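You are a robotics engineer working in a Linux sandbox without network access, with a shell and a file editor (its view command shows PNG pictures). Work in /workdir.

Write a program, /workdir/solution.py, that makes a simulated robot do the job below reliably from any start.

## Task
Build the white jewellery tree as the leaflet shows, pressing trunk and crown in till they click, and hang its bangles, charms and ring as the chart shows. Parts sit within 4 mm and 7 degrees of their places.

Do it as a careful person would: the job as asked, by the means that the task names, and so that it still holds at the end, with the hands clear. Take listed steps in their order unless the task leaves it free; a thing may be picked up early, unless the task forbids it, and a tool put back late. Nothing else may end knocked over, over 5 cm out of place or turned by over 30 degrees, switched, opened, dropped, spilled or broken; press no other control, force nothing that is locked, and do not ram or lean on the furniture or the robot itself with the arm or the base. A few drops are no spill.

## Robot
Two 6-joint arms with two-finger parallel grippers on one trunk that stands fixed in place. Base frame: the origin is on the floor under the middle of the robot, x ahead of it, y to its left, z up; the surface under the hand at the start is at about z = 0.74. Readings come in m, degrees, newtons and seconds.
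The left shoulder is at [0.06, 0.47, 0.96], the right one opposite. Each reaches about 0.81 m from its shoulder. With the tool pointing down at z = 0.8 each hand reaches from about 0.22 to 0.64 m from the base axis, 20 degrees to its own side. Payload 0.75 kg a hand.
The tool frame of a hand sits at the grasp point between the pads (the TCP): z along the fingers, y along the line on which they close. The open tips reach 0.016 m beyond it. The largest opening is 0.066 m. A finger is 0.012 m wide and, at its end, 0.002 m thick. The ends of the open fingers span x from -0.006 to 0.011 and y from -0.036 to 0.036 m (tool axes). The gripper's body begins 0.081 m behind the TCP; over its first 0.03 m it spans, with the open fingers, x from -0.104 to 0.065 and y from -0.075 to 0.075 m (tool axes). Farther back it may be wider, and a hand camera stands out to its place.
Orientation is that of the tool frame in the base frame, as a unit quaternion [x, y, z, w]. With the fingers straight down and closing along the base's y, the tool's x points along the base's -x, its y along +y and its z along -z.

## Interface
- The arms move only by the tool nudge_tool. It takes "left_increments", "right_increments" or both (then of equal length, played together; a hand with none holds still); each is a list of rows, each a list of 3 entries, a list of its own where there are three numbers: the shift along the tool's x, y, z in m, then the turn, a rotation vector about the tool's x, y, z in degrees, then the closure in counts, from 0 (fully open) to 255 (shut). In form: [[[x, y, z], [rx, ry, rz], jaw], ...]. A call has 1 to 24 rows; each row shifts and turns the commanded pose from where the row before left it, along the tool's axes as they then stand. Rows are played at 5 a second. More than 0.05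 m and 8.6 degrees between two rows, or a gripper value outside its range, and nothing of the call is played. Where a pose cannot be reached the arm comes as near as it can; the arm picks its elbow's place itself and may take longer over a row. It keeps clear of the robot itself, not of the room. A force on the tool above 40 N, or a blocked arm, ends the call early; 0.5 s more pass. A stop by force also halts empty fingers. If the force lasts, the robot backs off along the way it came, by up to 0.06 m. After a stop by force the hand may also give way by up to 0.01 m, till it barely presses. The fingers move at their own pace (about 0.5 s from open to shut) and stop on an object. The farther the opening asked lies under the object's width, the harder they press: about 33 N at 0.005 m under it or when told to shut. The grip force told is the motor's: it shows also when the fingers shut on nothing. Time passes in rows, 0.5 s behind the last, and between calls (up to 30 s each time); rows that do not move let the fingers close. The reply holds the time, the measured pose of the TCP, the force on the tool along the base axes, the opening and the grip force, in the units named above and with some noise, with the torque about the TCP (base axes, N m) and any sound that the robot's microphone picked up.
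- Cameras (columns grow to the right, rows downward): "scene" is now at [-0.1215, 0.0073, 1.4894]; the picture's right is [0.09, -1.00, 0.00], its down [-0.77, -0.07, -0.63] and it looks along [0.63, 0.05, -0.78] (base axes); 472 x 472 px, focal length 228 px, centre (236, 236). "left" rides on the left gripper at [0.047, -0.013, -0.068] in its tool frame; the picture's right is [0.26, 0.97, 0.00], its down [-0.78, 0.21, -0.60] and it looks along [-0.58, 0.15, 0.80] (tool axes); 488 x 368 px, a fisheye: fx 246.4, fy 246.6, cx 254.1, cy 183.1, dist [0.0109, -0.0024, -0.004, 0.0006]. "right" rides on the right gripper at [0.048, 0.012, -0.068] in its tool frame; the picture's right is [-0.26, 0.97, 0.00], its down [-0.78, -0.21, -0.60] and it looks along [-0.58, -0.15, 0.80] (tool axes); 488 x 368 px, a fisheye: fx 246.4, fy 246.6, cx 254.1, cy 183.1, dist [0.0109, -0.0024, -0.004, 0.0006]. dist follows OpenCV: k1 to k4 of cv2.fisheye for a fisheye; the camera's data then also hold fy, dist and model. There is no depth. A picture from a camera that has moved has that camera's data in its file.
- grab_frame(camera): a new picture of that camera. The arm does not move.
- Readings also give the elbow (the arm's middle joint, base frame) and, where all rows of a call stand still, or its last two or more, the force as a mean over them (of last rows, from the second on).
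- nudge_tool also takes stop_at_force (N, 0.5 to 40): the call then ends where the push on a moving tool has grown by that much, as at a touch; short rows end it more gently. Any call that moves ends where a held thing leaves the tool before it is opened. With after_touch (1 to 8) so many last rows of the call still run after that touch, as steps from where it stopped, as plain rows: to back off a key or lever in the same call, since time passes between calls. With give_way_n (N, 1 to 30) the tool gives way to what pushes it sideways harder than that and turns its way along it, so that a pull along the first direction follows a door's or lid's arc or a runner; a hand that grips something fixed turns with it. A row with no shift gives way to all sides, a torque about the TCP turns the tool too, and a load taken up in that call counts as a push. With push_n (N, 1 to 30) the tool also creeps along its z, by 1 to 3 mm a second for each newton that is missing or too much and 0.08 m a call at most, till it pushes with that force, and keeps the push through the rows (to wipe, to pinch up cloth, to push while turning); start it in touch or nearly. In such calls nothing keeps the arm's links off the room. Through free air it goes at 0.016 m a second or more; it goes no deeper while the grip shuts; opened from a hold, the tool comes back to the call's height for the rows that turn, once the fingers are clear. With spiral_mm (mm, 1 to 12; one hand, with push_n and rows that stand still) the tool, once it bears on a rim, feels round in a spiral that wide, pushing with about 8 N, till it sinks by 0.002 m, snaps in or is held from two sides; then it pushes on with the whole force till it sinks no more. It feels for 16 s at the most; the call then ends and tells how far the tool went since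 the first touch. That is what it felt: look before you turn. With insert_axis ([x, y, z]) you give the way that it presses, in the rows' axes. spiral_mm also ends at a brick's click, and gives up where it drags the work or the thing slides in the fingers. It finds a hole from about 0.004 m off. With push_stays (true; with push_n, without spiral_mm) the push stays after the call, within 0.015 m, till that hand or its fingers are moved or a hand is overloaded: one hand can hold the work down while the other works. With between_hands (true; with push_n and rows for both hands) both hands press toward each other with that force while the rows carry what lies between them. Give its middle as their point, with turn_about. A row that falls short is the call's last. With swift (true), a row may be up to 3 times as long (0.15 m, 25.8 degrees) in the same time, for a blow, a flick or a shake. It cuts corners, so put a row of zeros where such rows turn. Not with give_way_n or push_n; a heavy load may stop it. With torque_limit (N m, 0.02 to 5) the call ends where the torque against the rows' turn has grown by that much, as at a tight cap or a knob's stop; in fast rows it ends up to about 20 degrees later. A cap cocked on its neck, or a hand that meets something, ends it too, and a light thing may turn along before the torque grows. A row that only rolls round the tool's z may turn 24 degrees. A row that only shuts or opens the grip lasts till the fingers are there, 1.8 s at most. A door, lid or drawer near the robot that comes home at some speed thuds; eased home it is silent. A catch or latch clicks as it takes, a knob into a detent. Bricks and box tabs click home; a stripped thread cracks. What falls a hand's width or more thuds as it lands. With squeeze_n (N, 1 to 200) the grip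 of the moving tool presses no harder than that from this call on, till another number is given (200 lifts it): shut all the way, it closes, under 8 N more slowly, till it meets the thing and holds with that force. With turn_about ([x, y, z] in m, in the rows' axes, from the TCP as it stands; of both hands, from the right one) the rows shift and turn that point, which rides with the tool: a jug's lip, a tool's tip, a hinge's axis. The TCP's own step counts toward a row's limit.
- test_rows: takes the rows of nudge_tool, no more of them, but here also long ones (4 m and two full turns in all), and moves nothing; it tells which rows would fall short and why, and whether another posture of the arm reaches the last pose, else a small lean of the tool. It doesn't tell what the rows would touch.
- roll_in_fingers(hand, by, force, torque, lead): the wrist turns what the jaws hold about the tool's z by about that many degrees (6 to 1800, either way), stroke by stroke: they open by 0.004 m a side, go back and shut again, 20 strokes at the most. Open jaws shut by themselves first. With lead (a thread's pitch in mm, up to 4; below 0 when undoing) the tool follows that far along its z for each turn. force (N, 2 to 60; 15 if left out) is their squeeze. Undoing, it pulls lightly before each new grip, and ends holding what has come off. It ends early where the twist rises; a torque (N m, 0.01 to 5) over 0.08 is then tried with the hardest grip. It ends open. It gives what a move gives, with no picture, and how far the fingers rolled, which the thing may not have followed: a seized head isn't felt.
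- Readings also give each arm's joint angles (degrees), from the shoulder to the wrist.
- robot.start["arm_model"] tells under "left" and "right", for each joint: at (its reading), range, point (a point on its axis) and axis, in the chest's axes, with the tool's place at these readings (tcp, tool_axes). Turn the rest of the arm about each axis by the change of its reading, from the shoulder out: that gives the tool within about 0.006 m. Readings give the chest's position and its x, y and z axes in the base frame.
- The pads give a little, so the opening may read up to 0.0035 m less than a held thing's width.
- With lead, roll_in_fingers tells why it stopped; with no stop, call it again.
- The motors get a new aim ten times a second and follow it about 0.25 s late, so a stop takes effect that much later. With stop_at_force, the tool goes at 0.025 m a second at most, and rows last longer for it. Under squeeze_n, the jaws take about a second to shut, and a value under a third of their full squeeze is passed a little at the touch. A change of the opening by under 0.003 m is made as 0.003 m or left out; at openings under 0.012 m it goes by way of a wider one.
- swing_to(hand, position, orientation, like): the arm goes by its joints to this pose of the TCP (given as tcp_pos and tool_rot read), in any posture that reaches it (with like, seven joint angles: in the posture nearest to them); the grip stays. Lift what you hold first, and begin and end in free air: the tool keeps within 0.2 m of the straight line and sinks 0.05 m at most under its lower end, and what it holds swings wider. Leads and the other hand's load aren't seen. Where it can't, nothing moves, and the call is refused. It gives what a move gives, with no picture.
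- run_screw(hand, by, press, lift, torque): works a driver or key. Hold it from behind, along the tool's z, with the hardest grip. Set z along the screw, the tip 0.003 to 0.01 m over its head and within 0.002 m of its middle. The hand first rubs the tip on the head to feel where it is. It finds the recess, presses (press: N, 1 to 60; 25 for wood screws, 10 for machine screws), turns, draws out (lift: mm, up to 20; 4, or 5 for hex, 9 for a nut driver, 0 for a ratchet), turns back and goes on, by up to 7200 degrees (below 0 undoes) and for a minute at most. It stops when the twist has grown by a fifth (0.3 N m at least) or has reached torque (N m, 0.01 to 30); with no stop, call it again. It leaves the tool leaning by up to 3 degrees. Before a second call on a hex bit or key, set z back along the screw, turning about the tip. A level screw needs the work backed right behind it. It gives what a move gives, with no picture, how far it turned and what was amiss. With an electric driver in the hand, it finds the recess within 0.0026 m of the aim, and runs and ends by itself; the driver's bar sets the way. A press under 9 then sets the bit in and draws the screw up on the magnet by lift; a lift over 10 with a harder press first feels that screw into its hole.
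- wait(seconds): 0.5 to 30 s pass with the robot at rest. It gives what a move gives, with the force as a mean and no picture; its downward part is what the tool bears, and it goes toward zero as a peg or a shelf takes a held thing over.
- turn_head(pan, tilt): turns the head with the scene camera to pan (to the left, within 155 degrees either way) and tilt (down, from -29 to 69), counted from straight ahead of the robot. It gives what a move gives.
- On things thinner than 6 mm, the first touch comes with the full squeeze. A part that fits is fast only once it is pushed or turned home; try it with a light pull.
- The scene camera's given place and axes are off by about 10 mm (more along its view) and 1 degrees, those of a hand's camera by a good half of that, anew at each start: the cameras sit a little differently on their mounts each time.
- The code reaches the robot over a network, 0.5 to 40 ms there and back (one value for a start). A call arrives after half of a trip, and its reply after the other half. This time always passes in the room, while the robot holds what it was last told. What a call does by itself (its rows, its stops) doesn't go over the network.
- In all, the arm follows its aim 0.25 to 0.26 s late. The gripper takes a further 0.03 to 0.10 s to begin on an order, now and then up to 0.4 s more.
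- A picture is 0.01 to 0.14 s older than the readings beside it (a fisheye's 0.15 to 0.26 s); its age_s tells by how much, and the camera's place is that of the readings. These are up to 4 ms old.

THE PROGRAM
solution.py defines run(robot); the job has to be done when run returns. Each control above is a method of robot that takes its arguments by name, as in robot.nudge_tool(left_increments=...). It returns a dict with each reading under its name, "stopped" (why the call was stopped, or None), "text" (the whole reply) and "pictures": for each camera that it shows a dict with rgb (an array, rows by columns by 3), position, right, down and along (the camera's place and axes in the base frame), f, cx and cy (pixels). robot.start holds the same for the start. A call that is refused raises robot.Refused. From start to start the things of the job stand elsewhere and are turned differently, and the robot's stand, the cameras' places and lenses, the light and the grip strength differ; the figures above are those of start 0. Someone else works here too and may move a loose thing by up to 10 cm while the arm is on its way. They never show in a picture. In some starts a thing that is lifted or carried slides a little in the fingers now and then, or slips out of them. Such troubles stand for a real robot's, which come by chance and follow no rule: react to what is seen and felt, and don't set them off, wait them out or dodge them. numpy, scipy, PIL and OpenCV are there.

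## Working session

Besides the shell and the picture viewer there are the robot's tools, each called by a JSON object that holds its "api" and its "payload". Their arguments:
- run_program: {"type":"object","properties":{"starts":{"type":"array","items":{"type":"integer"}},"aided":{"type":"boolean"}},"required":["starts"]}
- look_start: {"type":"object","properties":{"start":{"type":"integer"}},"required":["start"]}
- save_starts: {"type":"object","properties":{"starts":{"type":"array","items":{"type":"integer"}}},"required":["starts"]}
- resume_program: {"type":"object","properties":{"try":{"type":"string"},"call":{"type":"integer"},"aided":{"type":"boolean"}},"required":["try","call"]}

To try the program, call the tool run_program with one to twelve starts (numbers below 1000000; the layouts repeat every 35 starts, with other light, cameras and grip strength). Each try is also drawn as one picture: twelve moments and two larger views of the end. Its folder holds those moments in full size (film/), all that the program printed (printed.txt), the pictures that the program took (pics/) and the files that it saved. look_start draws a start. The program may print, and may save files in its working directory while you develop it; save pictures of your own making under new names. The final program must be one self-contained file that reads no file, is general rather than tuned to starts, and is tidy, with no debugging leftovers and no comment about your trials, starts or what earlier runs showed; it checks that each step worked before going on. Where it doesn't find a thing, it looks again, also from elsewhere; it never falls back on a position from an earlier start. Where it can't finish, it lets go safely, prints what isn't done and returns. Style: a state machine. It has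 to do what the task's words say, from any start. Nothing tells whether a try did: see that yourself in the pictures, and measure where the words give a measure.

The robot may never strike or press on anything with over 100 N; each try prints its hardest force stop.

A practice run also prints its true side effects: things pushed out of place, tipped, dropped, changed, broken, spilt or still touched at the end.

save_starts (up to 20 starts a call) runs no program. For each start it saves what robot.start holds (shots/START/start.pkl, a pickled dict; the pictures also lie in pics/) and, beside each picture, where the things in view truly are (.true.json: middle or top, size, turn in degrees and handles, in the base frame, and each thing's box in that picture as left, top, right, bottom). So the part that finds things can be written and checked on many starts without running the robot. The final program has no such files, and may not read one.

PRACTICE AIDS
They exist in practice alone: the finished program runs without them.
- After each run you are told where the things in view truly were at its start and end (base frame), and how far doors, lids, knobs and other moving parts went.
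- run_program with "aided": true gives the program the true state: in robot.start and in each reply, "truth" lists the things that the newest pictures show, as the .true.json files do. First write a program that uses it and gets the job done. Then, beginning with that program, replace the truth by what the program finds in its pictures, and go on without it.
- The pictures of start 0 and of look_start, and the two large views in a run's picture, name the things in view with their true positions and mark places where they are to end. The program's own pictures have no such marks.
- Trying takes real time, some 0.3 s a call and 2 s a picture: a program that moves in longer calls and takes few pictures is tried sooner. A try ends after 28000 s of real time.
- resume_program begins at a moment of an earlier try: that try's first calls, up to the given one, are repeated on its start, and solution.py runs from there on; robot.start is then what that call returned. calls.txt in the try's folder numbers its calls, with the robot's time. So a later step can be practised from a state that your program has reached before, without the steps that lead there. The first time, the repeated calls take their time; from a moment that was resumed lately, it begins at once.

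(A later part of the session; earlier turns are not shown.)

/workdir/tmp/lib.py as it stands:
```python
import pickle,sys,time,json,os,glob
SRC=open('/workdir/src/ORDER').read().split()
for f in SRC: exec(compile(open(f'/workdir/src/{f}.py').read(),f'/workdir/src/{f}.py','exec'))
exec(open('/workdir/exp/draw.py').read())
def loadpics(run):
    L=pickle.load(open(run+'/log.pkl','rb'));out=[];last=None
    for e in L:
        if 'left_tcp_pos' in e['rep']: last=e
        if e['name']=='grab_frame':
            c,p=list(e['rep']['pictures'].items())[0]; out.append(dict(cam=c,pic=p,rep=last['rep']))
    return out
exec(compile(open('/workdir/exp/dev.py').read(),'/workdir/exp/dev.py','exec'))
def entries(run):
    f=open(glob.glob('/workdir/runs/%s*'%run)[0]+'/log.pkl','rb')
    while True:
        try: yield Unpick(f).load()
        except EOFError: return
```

View /workdir/tmp/a.png

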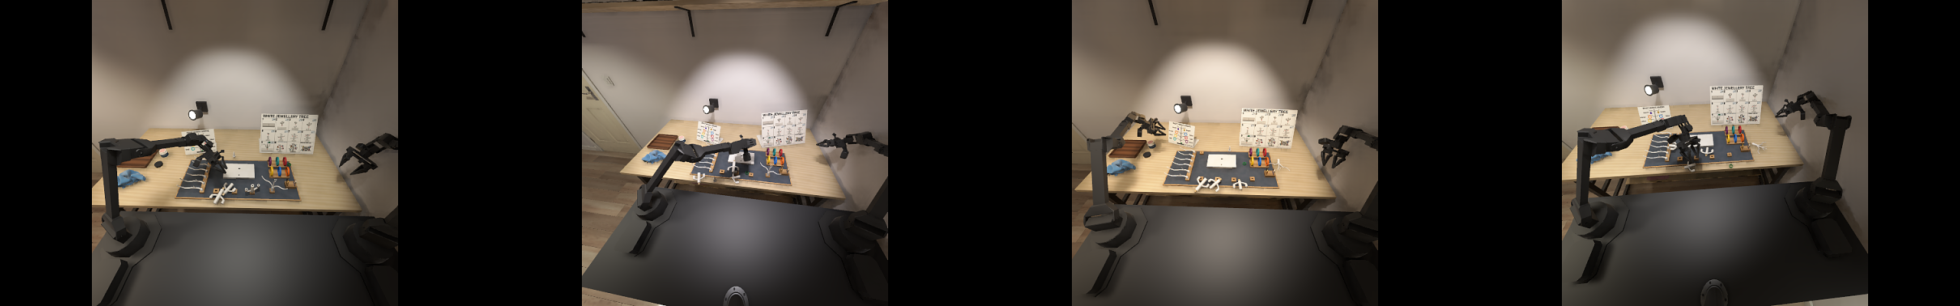

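```bash
cd /workdir && ls && wc -l src/*.py && cat tmp/mkv.py
```

```text
exp
mk.py
pics
runs
shots
solution.py
src
start0
tmp
   376 src/arm.py
    84 src/find.py
   211 src/job.py
   188 src/kin.py
   345 src/parts.py
   167 src/plan.py
   158 src/scene.py
   271 src/shapes.py
   270 src/vision.py
  2070 total
exec(open('tmp/lib.py').read())
dev.out=open('/dev/null','w');dev.show=lambda *a:0;ims=[]
for s in sys.argv[1:]:
    r='019_start'+s;n=int(sorted(glob.glob('runs/%s/c0*.pkl'%r))[1][-8:-4]);job=dev.replay(r+'/',n);sc=job.scene;job.views=[]
    for e in entries(r+'/'):
        if e['n']<=n: continue
        if e['name']=='grab_frame':
            sc.robot=types.SimpleNamespace(grab_frame=lambda camera:e['rep']);job.views.append(sc.look(sc.arms[e['args']['camera']=='right']))
        else:
            for a in sc.arms: a.read(e['rep'])
            if e['rep'].get('stopped'): print('wall',sc.arms[1].beads()[:,1].min()-sc.tray.T[1,3],(sc.arms[1].beads()@[0,1,0,-1]).min()-sc.tray.T[1,3])
    for v in job.views: v.set_balance(v.arm.balance)
    sc.robot=dev.robot
    with open('runs/%s/c0999.pkl'%r,'wb') as f: Pick(f).dump((job,random.bit_generator.state,dev.truth))
    v=job.scene_view;im=v.raw[...,::-1].copy()
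    for g,(W,H) in zip(sc.signs,SIGNS): cv2.polylines(im,[np.int32(v.project(apply(g.T,np.array([[0,W/2],[0,-W/2],[H,-W/2],[H,W/2]])@[SIGN_UP,EY]/1e3)).round())],True,(0,255,0))
    for P in ([(-.3,-.71,0),(.37,-.71,0),(.37,.8,0)],[(-.21,-.53,0),(.28,-.53,0),(.28,.36,0),(-.21,.36,0),(-.21,-.53,0)]): cv2.polylines(im,[np.int32(v.project(apply(sc.tray.T,P)).round())],False,(0,0,255))
    c=v.project(apply(sc.tray.T,[.08,-.1,0.04]));ims.append(cv2.resize(cv2.getRectSubPix(im,(350,180),tuple(c)),None,fx=1.4,fy=1.4));print(s,len(job.views))
sheet(ims)
```

```bash
cd /workdir && cat src/job.py src/scene.py src/find.py
```

```text
# ---------------------------------------------------------------- the job

State = enum.Enum("State", "BEGIN SURVEY CHOOSE FIND PICK INSPECT HAND_OVER BRING INSERT PRESS HANG VERIFY RECOVER FINISH")


class Job:
    def __init__(self, robot):
        self.scene = Scene(robot)
        self.state, self.part, self.turn, self.shunned = State.BEGIN, None, None, []

    def run(self):
        while self.state is not State.FINISH:
            dev.checkpoint(self)
            self.state = getattr(self, self.state.name.lower())()

    @property
    def holder(self):
        return next((arm for arm in self.scene.arms if arm.held), None)

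    def begin(self):
        scene = self.scene
        for arm in scene.arms:
            arm.ease()
            arm.travel([PARKED], stay=True)
        view = scene.picture("scene")
        if not find_tray(scene, view):
            raise Setback("the tray is not in sight")
        dev.note("tray", scene.tray.T[:3, 3] * 1e3)
        view.set_balance(np.median(white_samples(view, scene.foot) + [np.ones(3)], 0))
        find_signs(scene, view)
        dev.job = self; self.scene_view = view
        for arm in scene.arms:
            arm.travel([rad([0, 8, 90, 0, 92, 0])], stay=True)
            ok = find_mount(scene, arm)
            dev.note("mount", ok, twist(inv(MOUNT[arm.hand]) @ arm.mount) * U)
        return State.SURVEY

    def survey(self):
        scene = self.scene
        for part in scene.parts:
            if part.slot is not None:
                part.parent, part.local, part.found = scene.tray, part.slot, True
        self.views = scan(scene, scene.tray.T[:2, 3] + WORKTOP, 0.26)
        dev.note("views", len(self.views), [arm.balance for arm in scene.arms])
        return State.CHOOSE

    def choose(self):
        self.part = next((part for part in self.scene.parts if not part.placed), None)
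        return State.PICK if self.part else State.FINISH

    def pick(self):
        choice = Planner(self.scene, self.part, self.shunned).first_grasp()
        if choice is None:
            raise Setback(f"no hand can take the {self.part.name}")
        self.take(*choice)
        self.holder.glide(shifted(self.holder.tool.T, LIFT), pace=0.006)
        self.holder.rest()
        return State.INSPECT

    def inspect(self):
        part, arm = self.part, self.holder
        self.check_hold(arm, slip=2)
        cost = Planner(self.scene, part, lenience=0.003).placing(arm, self.held_grasp())[0][0]
        dev.note("place cost", cost)
        return State.BRING if cost < 25 else State.HAND_OVER

    def hand_over(self):
        scene, giver = self.scene, self.holder
        cost, grasp, joints = Planner(scene, self.part, self.shunned, 0.001).passing(giver, self.held_grasp()[0])
        if not joints:
            raise Setback(f"the {self.part.name} cannot be passed on")
        dev.note("pass", cost, deg(joints))
        scene.move(giver, joints[0])
        self.check_hold(giver)
        self.take(giver.other, grasp, joints[1])
        self.let_go(giver)
        return State.INSPECT

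    def bring(self):
        scene, part, arm = self.scene, self.part, self.holder
        _, form, q = Planner(scene, part, lenience=0.003).placing(arm, self.held_grasp())
        self.turn = inv(part.goal) @ form[0]
        first = self.tool_for(part.way[0])
        scene.move(arm, arm.follow([blend(self.tool_for(part.way[-1]), first, s) for s in (0.3, 0.6, 1)], q[0])[-1])
        own = unit((part.goal[:3, 3] - arm.camera()[:3, 3])[:2])
        points = [shifted(part.goal, part.support.T[:3, :3] @ offset)[:3, 3] + 0.004 * EZ for offset in part.way]
        beads = part.beads[np.linspace(0, len(part.beads) - 1, 8).astype(int), :3]
        goal = scene.vantage(arm.other, np.vstack([np.resize(points, (12, 3)), beads]), 0.11 if part.peg else 0.15,
                             lambda sights: 5 * np.abs(sights[:, :2] @ own) + 6 * np.abs(sights[:, 2] + 0.45))
        if goal is not None:
            arm.other.set_jaws(FULL_OPENING, rest=0)
            scene.move(arm.other, goal)
        return State.INSERT if part.peg else State.HANG

    def insert(self):
        part, arm = self.part, self.holder
        arm.sounds, heights = "", []
        for _ in range(24):
            self.check_hold(arm, arm.other, beside=[part.support])
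            *aside, height = self.offset()
            depth, tilt, tip = part.peg - height, gap(part.T, part.goal @ self.turn)[1], -part.peg * EZ
            dev.note("at", self.offset() * 1e3, "tilt %.1f" % tilt, arm.reply[arm.hand + "_contact_force"][2], arm.urge[1])
            heights = heights + [height] if depth > -0.001 else []
            balks = sum(earlier - height < 0.0008 for earlier in heights[:-1])
            if norm(aside) < 0.003 and height < (0.009 if part.clicks else 0.001 + 0.0005 * min(balks, 3)):
                return State.PRESS if part.clicks else self.leave()
            if balks > 4:
                break
            if depth < -0.006 or norm(aside) > 0.003 or depth < 0.001 and (norm(aside) > 0.002 or tilt > 3):
                arm.settle(self.tool_for((part.peg + 0.0035) * EZ), 0.0013, apply(part.T, tip))
            else:
                stir = (0.0013 + 0.0003 * balks) * (0.0002 < depth < 0.003 or balks > 0)
                arm.correct(self.tool_for((height - (0.002 if depth < 0.003 else 0.003)) * EZ), apply(part.local, tip), stir)
        raise Setback(f"the {part.name} does not go in")

    def press(self):
        part, arm = self.part, self.holder
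        for force in range(2, 32, 4):
            if "snap" in arm.sounds or "click" in arm.sounds:
                return self.leave()
            arm.push(self.tool_for(max(self.offset()[2] - 0.004, 0) * EZ), -force * part.support.T[:3, 2])
            dev.note("pushed", force, self.offset() * 1e3, arm.reply[arm.hand + "_contact_force"], arm.opening)
        raise Setback(f"the {part.name} does not click")

    def hang(self):
        part, arm = self.part, self.holder
        for k, offset in enumerate(part.way):
            self.check_hold(arm, arm.other, beside=[part.support])
            dev.note("at", self.offset() * 1e3)
            if k or norm(self.offset() - offset) > part.slack:
                arm.glide(self.tool_for(offset), min(part.slack, 0.002) if k == len(part.way) - 1 else part.slack,
                          part.T[:3, 3], pace=0.007)
        return self.leave()

    def verify(self):
        scene, part = self.scene, self.part
        part.doubt(1.5, 3) if part.peg else part.doubt(5, 8)
        seen = scene.watch(part, *scene.arms)
        dev.note("VERIFY", part.name, seen, self.offset() * 1e3, twist(inv(part.nearest_turn(part.goal)) @ part.T) * U)
        part.placed = True
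        return State.CHOOSE

    # Steps that the states share

    def held_grasp(self):
        return np.array([(inv(self.part.local), self.holder.opening + 0.002, 0)], GRASP)

    def tool_for(self, offset):
        """The tool pose that holds the part at an offset from its place."""
        part = self.part
        return shifted(part.goal @ self.turn, part.support.T[:3, :3] @ offset) @ inv(part.local)

    def offset(self):
        """How far the part, or the tip of its peg, is from its place, in the support's axes."""
        part = self.part
        return (apply(part.T, -part.peg * EZ) - apply(part.goal, -part.peg * EZ)) @ part.support.T[:3, :3]

    def check_hold(self, *arms, beside=(), slip=1):
        """Measure the part in the hand. It turns far more easily about the closing axis than across it."""
        part, pinch = self.part, self.holder.tool.T @ pose(PINCH)
        part.doubt(0, 0).loosen(slip, (1 + slip / 2, 3 * slip, 1 + slip / 2), pinch)
        part.expected = pinch @ pose(R=rot(cross(part.local[:3, :3] @ self.closing, EY))) @ inv(pinch) @ part.T
        for support in beside:
            support.loosen(0.1, 0.3 * (support is not self.scene.foot), support.T)
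        if not self.scene.watch(part, *arms, beside=beside):
            raise Setback(f"the {part.name} is not seen in the hand")
        if np.trace(part.cov[3:, 3:]) < rad(0.7) ** 2:
            self.closing = part.local[1, :3]

    def widest(self, arm, tool, width):
        """The widest opening for which there is room at a grasp."""
        tools, part = np.array([backed(tool, back) for back in (0, 0.015, 0.03)]), self.part
        openings = np.minimum(width + JAW_SLACK + mm(0, 6, 14), FULL_OPENING)
        room = np.array([[space.hand_room(tools, opening).min() for opening in openings]
                         for space in (self.scene.space(arm, part), Space(arm, part.beads, []))])
        return openings[(room >= np.minimum(room[:, :1], 0.008) - 0.0005).all(0)].max()

    def take(self, arm, grasp, q):
        scene, part = self.scene, self.part
        arm.set_jaws(self.widest(arm, part.T @ grasp["T"], grasp["width"]), rest=0)
        scene.move(arm, arm.follow([backed(part.T @ grasp["T"], back) for back in (0.025, STANDOFF)], q)[-1])
        for back, within in ((0.02, 0.003), (0, 0.0015)):
            part.loosen(1, 1)
            if not scene.watch(part, arm):
                raise Setback(f"the {part.name} is not where it was")
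            arm.glide(backed(part.T @ grasp["T"], back), within, pace=0.008)
        arm.set_jaws(0, rest=0)
        arm.rest(4)
        dev.note("grip", arm.hand, arm.opening, grasp["width"], arm.reply[arm.hand + "_grip_force"], apply(grasp["T"], mm(3, 0, 9)) * 1e3)
        part.attach(arm.tool)
        arm.held, arm.other.held, self.closing = part, None, part.local[1, :3]

    def let_go(self, arm):
        arm.set_jaws(self.widest(arm, arm.tool.T, arm.opening + 0.002), rest=2)
        arm.glide(backed(arm.tool.T, STANDOFF), pace=0.008)
        arm.rest()

    def leave(self):
        part, arm = self.part, self.holder
        arm.rest(1)
        part.attach(part.support)
        arm.held = None
        self.let_go(arm)
        part.local = part.seat @ self.turn
        return State.VERIFY


def run(robot):
    Job(robot).run()


# ---------------------------------------------------------------- the scene

SIGHT = unit([-0.26, 0, 0.96])


def posture_cost(q, room):
    """Dislike of joint limits and of a straight wrist; endless beyond the limits."""
    cost = 2 * ramp(room, rad(12), 0) + 2 * ramp(np.abs(q[..., 4]), rad(20), rad(5))
    return np.where((room > 0) & (np.abs(q[..., 4]) > 1.5 * STRAIGHT_WRIST), cost, np.inf)


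class Scene:
    """Both arms, and all that they have seen of the table."""

    def __init__(self, robot):
        self.robot = robot
        self.arms = [Arm(robot, hand) for hand in HANDS]
        self.arms[0].other, self.arms[1].other = self.arms[::-1]
        self.tray = Node(pose([0.45, 0, TABLE]), tray_shape())
        self.foot = Node(pose(mm(*FOOT_PLACE)), foot_shape(), self.tray).doubt([1, 1, 0.05], [0.02, 0.02, 0.5])
        self.room = [Node(np.eye(4), stand_shape()), Node(np.eye(4), walls_shape(), self.tray)]
        self.parts, self.signs = kit(self.foot), []

    def bodies(self):
        return [self.tray, self.foot] + self.signs + [part for part in self.parts if part.found]

    def space(self, arm, without=None, alone=False):
        """The room that an arm has; `alone` leaves out the other arm, which can be moved away."""
        other = arm.other
        left_out = (without, arm.held, other.held if alone else None)
        beads = [body.beads for body in self.bodies() if body not in left_out]
        boxes = [(inv(body.T @ pose(box[:3])), box[3:], apply(body.T, box[:3])[2] + box[5])
                 for body in self.bodies() + self.room if not len(body.shape.beads) for box in body.shape.boxes]
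        load = None
        if arm.held and arm.held is not without:
            load = np.c_[apply(arm.held.local, arm.held.shape.beads[:, :3]), arm.held.shape.beads[:, 3]]
        return Space(arm, np.vstack(beads + ([] if alone else [other.beads()])), boxes, load)

    def move(self, arm, goal):
        """Bring an arm to a posture through free air, sending the other away if it is in the way."""
        space, other = self.space(arm), arm.other
        crowded = space.room(goal[None]) < min(0.02, self.space(arm, alone=True).room(goal[None])[0] - 0.001)
        path = None if crowded and not other.held else space.route(goal)
        if path is None and not other.held and norm(other.q - PARKED) > 0.2:
            other.travel(self.space(other).route(PARKED) or [other.q], stay=True)
            path = self.space(arm).route(goal)
        if path is None:
            raise Setback(f"the {arm.hand} arm has no free way")
        arm.travel(path, stay=True)

    # Looking

    def picture(self, camera, node=None, balance=(1, 1, 1)):
        view = View(self.robot.grab_frame(camera=camera)["pictures"][camera], node, balance)
        for arm in self.arms:
            for corners in arm.gripper.pieces(arm.opening)[:5 if arm.hand == camera else None]:
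                view.cover(apply(arm.tool.T, corners))
            if arm.hand != camera:
                links, cube = arm.links(arm.q)[:, :3], 0.04 * grid(*[(-1, 1)] * 3)
                for a, b in ((SHOULDER[arm.hand], links[0]), (links[0], links[-2]), links[-2:]):
                    view.cover(np.vstack([a + cube, b + cube]))
        return view

    def look(self, arm):
        """Take a picture with a hand, and learn from the fixed things in it where the hand is."""
        view = self.picture(arm.hand, arm.camera_node(), arm.balance)
        stem = [self.foot] + [part for part in self.parts if part.placed and part.clicks]
        for part in stem[1:]:
            part.loosen(0.05, 0.1, part.T)
        if locate([(view, mark) for mark in [self.tray] + stem], [view.node] + stem, self.bodies(), 0.38, 12):
            arm.learn(view.node)
        view.node, view.arm = arm.camera_node(), arm
        if len(arm.whites) < 150:
            arm.whites += white_samples(view, self.foot)
        return view

    def vantage(self, arm, points, distance, dislike):
        """A posture in free air from which the hand's camera sees some points, or None."""
        count, target, space = 3000, points.mean(0), self.space(arm)
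        tools = np.tile(np.eye(4), (count, 1, 1))
        tools[:, :3, :3] = Rotation.random(count, random).as_matrix()
        sights, stretch = tools[:, :3, :3] @ SIGHT, random.uniform(0, 1, count) ** 2
        eyes = target - sights * distance * (1 + stretch[:, None])
        tools[:, :3, 3] = eyes - tools[:, :3, :3] @ arm.mount[:3, 3]
        q, room = arm.solve(tools)
        cost = posture_cost(q, room) + 2 * norm((q - arm.q) * LEVERS, axis=2) + (dislike(sights) + 3 * stretch)[:, None]
        q, cost = q[np.arange(count), cost.argmin(1)], cost.min(1)
        best = np.argsort(cost)[:min(120, np.isfinite(cost).sum())]
        best = best[space.room(q[best]) > 0.022][:40] if len(best) else best
        for k in best:
            in_field = arm.field.shows(arm.field.pixels(apply(inv(tools[k] @ arm.mount), points)), 1.0)
            cost[k] += 10 * np.mean(space.blocks(eyes[k], points) | ~in_field)
        return q[best[cost[best].argmin()]] if len(best) else None

    def look_at(self, arm, points, distance, dislike):
        goal = self.vantage(arm, np.atleast_2d(points), distance, dislike)
        if goal is None:
            return None
        self.move(arm, goal)
        return self.look(arm)

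    def watch(self, part, *arms, beside=()):
        """Fit a part, and others beside it, to new pictures; says whether they bear it out."""
        views, parent = [self.look(arm) for arm in arms], part.parent
        for view in views:
            if view.arm.held is part:
                part.attach(view.node)
        bodies = [part, *beside]
        seen = locate(list(itertools.product(views, bodies)), bodies + [view.node for view in views],
                      self.bodies(), 0.3, 8)
        for view in views if seen else ():
            view.arm.learn(view.node)
        part.attach(parent)
        part.expected = None
        return seen


def locate(pairs, free, occluders, least_share, least_weight):
    """Fit nodes, searching within the doubt of the first; they stay as they were if it fails."""
    node, saved = free[0], [each.local for each in free]
    outlines = [o for o in (Outline(view, body, occluders) for view, body in pairs) if len(o.uv)]
    if not outlines:
        return False
    slopes = np.vstack([o.slopes(node) for o in outlines])
    blur = np.sqrt(np.mean(dot(slopes @ node.cov, slopes)))
    starts = [np.zeros(6)]
    if blur > 3:
        steps = 1.3 * random.multivariate_normal(np.zeros(6), node.cov, 3000)
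        starts += list(steps[np.argsort(-search(outlines, node, steps, 4))[:4]])
    results = []
    for start in starts:
        for each, local in zip(free, saved):
            each.local = local
        outlines, cov = fit(pairs, free, occluders, (12, 8, 4, 2.5) if blur > 2 else (6, 3), start)
        results.append((agreement(outlines, node if node.shape else None), cov, [each.local for each in free]))
        dev.tried = (dev.tried if len(results) > 1 else []) + [(results[-1][0], outlines)]
        if results[-1][0][0] > 0.7:
            break
    (share, weight), cov, poses = max(results, key=lambda result: result[0])
    seen = share > least_share and weight > least_weight
    dev.note("locate", getattr(node, "name", "camera"), "blur %.1f share %.2f w %.0f fill %.2f" % (blur, share, weight, filling(max(dev.tried, key=lambda t: t[0])[1], node if node.shape else None)), seen, twist(inv(saved[0]) @ poses[0]) * U, np.sqrt(np.diag(cov))[:6] * U)
    dev.show(list(dict.fromkeys(v for v, _ in pairs)), max(dev.tried, key=lambda t: t[0])[1], getattr(node, "name", "camera"))
    for k, each in enumerate(free):
        each.local = poses[k] if seen else saved[k]
        if seen:
            each.cov = cov[6 * k:6 * k + 6, 6 * k:6 * k + 6]
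    return seen


def white_samples(view, foot):
    """Colours of the white foot's top, scaled to their mean."""
    points = apply(foot.T, grid(mm(-45, -25, 15, 30), np.linspace(-0.08, 0.08, 10), [0]))
    uv = view.project(points)
    colours = np.float32(view.raw[view.cells(uv[view.shows(uv, 1.0)])])
    colours = colours[(colours.min(1) > 70) & (colours.max(1) < 252)]
    return list(colours.mean(1, keepdims=True) / colours)


# ----------------------------------------------------------- finding things

WORKTOP = np.array([[-0.21, -0.53], [0.28, 0.36]])


def find_tray(scene, view):
    """Place the tray by a picture of the scene camera; says whether it was seen."""
    tray, marks, results = scene.tray, [scene.tray, scene.foot], []
    tray.local = middle = pose([0.45, 0, TABLE])
    outlines = [Outline(view, mark, marks) for mark in marks]
    steps = grid(np.arange(-0.2, 0.25, 0.006), np.arange(-0.25, 0.25, 0.006), [0], [0], [0], rad([-2, 0, 2]))
    scores = search(outlines, tray, steps, 2)
    for _ in range(5):
        step = steps[scores.argmax()]
        scores[norm(steps[:, :2] - step[:2], axis=1) < 0.012] = 0
        tray.local = middle @ untwist(step)
        outlines, _ = fit([(view, mark) for mark in marks], [tray.doubt(15, 1.5)], marks, (4, 3, 2))
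        results.append((agreement(outlines)[0], tray.local))
    share, seen = max(results, key=lambda result: result[0])
    heading = deg(math.atan2(seen[1, 0], seen[0, 0]))
    tray.local = yawed(np.r_[seen[:2, 3], TABLE], heading if abs(heading) > 4 else 0)
    view.node.local = tray.local @ inv(seen) @ view.node.T
    return share > 0.3


def find_mount(scene, arm):
    """Find where a hand's camera sits from how it sees the fingers; says whether it did."""
    camera, pairs = Node(MOUNT[arm.hand]).doubt(8, 0.7), []
    for opening in (0.03, 0.047, FULL_OPENING):
        arm.set_jaws(opening, rest=4)
        view = View(scene.robot.grab_frame(camera=arm.hand)["pictures"][arm.hand], camera)
        pairs += [(view, Node(pose(EY * (side * arm.opening / 2 + 0.0002)), finger_shape(side))) for side in (1, -1)]
    shifts = np.arange(-0.021, 0.0211, 0.0015)
    steps, results = grid(shifts, shifts, shifts, [0], [0], [0]), []
    scores = search([Outline(view, finger, []) for view, finger in pairs[2:]], camera, steps, 6)
    for _ in range(3):
        step, camera.local = steps[scores.argmax()], MOUNT[arm.hand]
        scores[norm(steps - step, axis=1) < 0.004] = 0
        results.append((agreement(fit(pairs, [camera], [], (16, 8, 4, 2.5, 2.5), step)[0])[0], camera.local))
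    share, arm.mount = max(results, key=lambda result: result[0])
    camera.local, arm.field = arm.mount, view
    for corners in arm.gripper.pieces(FULL_OPENING)[:5]:
        view.cover(corners)
    return share > 0.5


def find_signs(scene, view):
    """Place the leaflet and the chart, white cards on the wooden table, by a picture of the scene camera."""
    places = grid(scene.tray.T[0, 3] + np.arange(0.15, 0.5, 0.008), np.arange(-0.6, 0.7, 0.01), [TABLE])
    for width, height in SIGNS:
        border = np.array([(0, y, 1, 0) for y in np.linspace(-0.45, 0.45, 12)]
                          + [(up, side / 2, 0, -side) for up in np.linspace(0.1, 0.7, 6) for side in (1, -1)])
        inside, outside = [(border[:, :2] * [height, width] + inset * border[:, 2:]) @ [SIGN_UP, EY] / 1e3 for inset in (8, -10)]
        best = []
        for turn in range(-40, 41, 4):
            scores = np.prod([view.tint(material)[view.cells(view.project(places[:, None] + apply(yawed(0, turn), points)))]
                              for material, points in ((WHITE, inside), (WOOD, outside))], 0).mean(1)
            for other in scene.signs:
                scores[np.abs(places[:, 1] - other.T[1, 3]) < 0.28] = 0
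            best.append((scores.max(), yawed(places[scores.argmax()], turn)))
        scene.signs.append(Node(max(best, key=lambda each: each[0])[1], sign_shape(width, height)))
        dev.note("sign", max(b[0] for b in best), twist(scene.signs[-1].T) * U)


def scan(scene, corners, distance):
    """Look at a stretch of the table till each place has been seen from several sides; gives the views."""
    points = grid(*[np.linspace(low, high, 2 + int((high - low) / 0.04)) for low, high in np.transpose(corners)], [TABLE + 0.035])
    points = points[scene.space(scene.arms[0], alone=True).from_boxes(points) > 0]
    near, need, views = norm(points[:, None] - points, axis=2) < 0.13, np.full(len(points), 3.0), []
    for arm in scene.arms:
        own = SIDE[arm.hand] * (points[:, 1] - scene.foot.T[1, 3]) <= 0
        while (near @ (own * need)).max() > 6:
            wanted = near[(near @ (own * need ** 2)).argmax()] & (need > 0)
            middle = points[wanted].mean(0)
            earlier = [unit(middle - view.eye) for view in views if view.sees(middle, 1.6 * distance)]
            view = scene.look_at(arm, points[wanted], distance, lambda sights: 8 * np.abs(sights[:, 2] + 0.9) + sum(
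                4 * ramp(norm(sights - sight, axis=1), 0.7, 0) for sight in earlier))
            views += [view] if view else []
            need = np.maximum(need - np.maximum(view.sees(points, 1.6 * distance) if view else 0, 0.5 * wanted), 0)
    for view in views:
        view.set_balance(view.arm.balance)
    return views
```

```bash
cd /workdir && sed -i "s#r+'/'#r#g" tmp/mkv.py && time python3 tmp/mkv.py 27 18 4 8 7 17 24 28
```

```text
wall -0.7124812462749494 -0.7379637065147833
27 17
wall -0.6995717269795241 -0.7392906533150975
18 13
wall -0.7138595132469553 -0.7232080154711484
4 19
wall -0.7098012927838855 -0.7371165238962643
8 15
7 23
17 20
24 21
28 20
real	0m9.019s
user	0m11.341s
sys	0m0.444s
```

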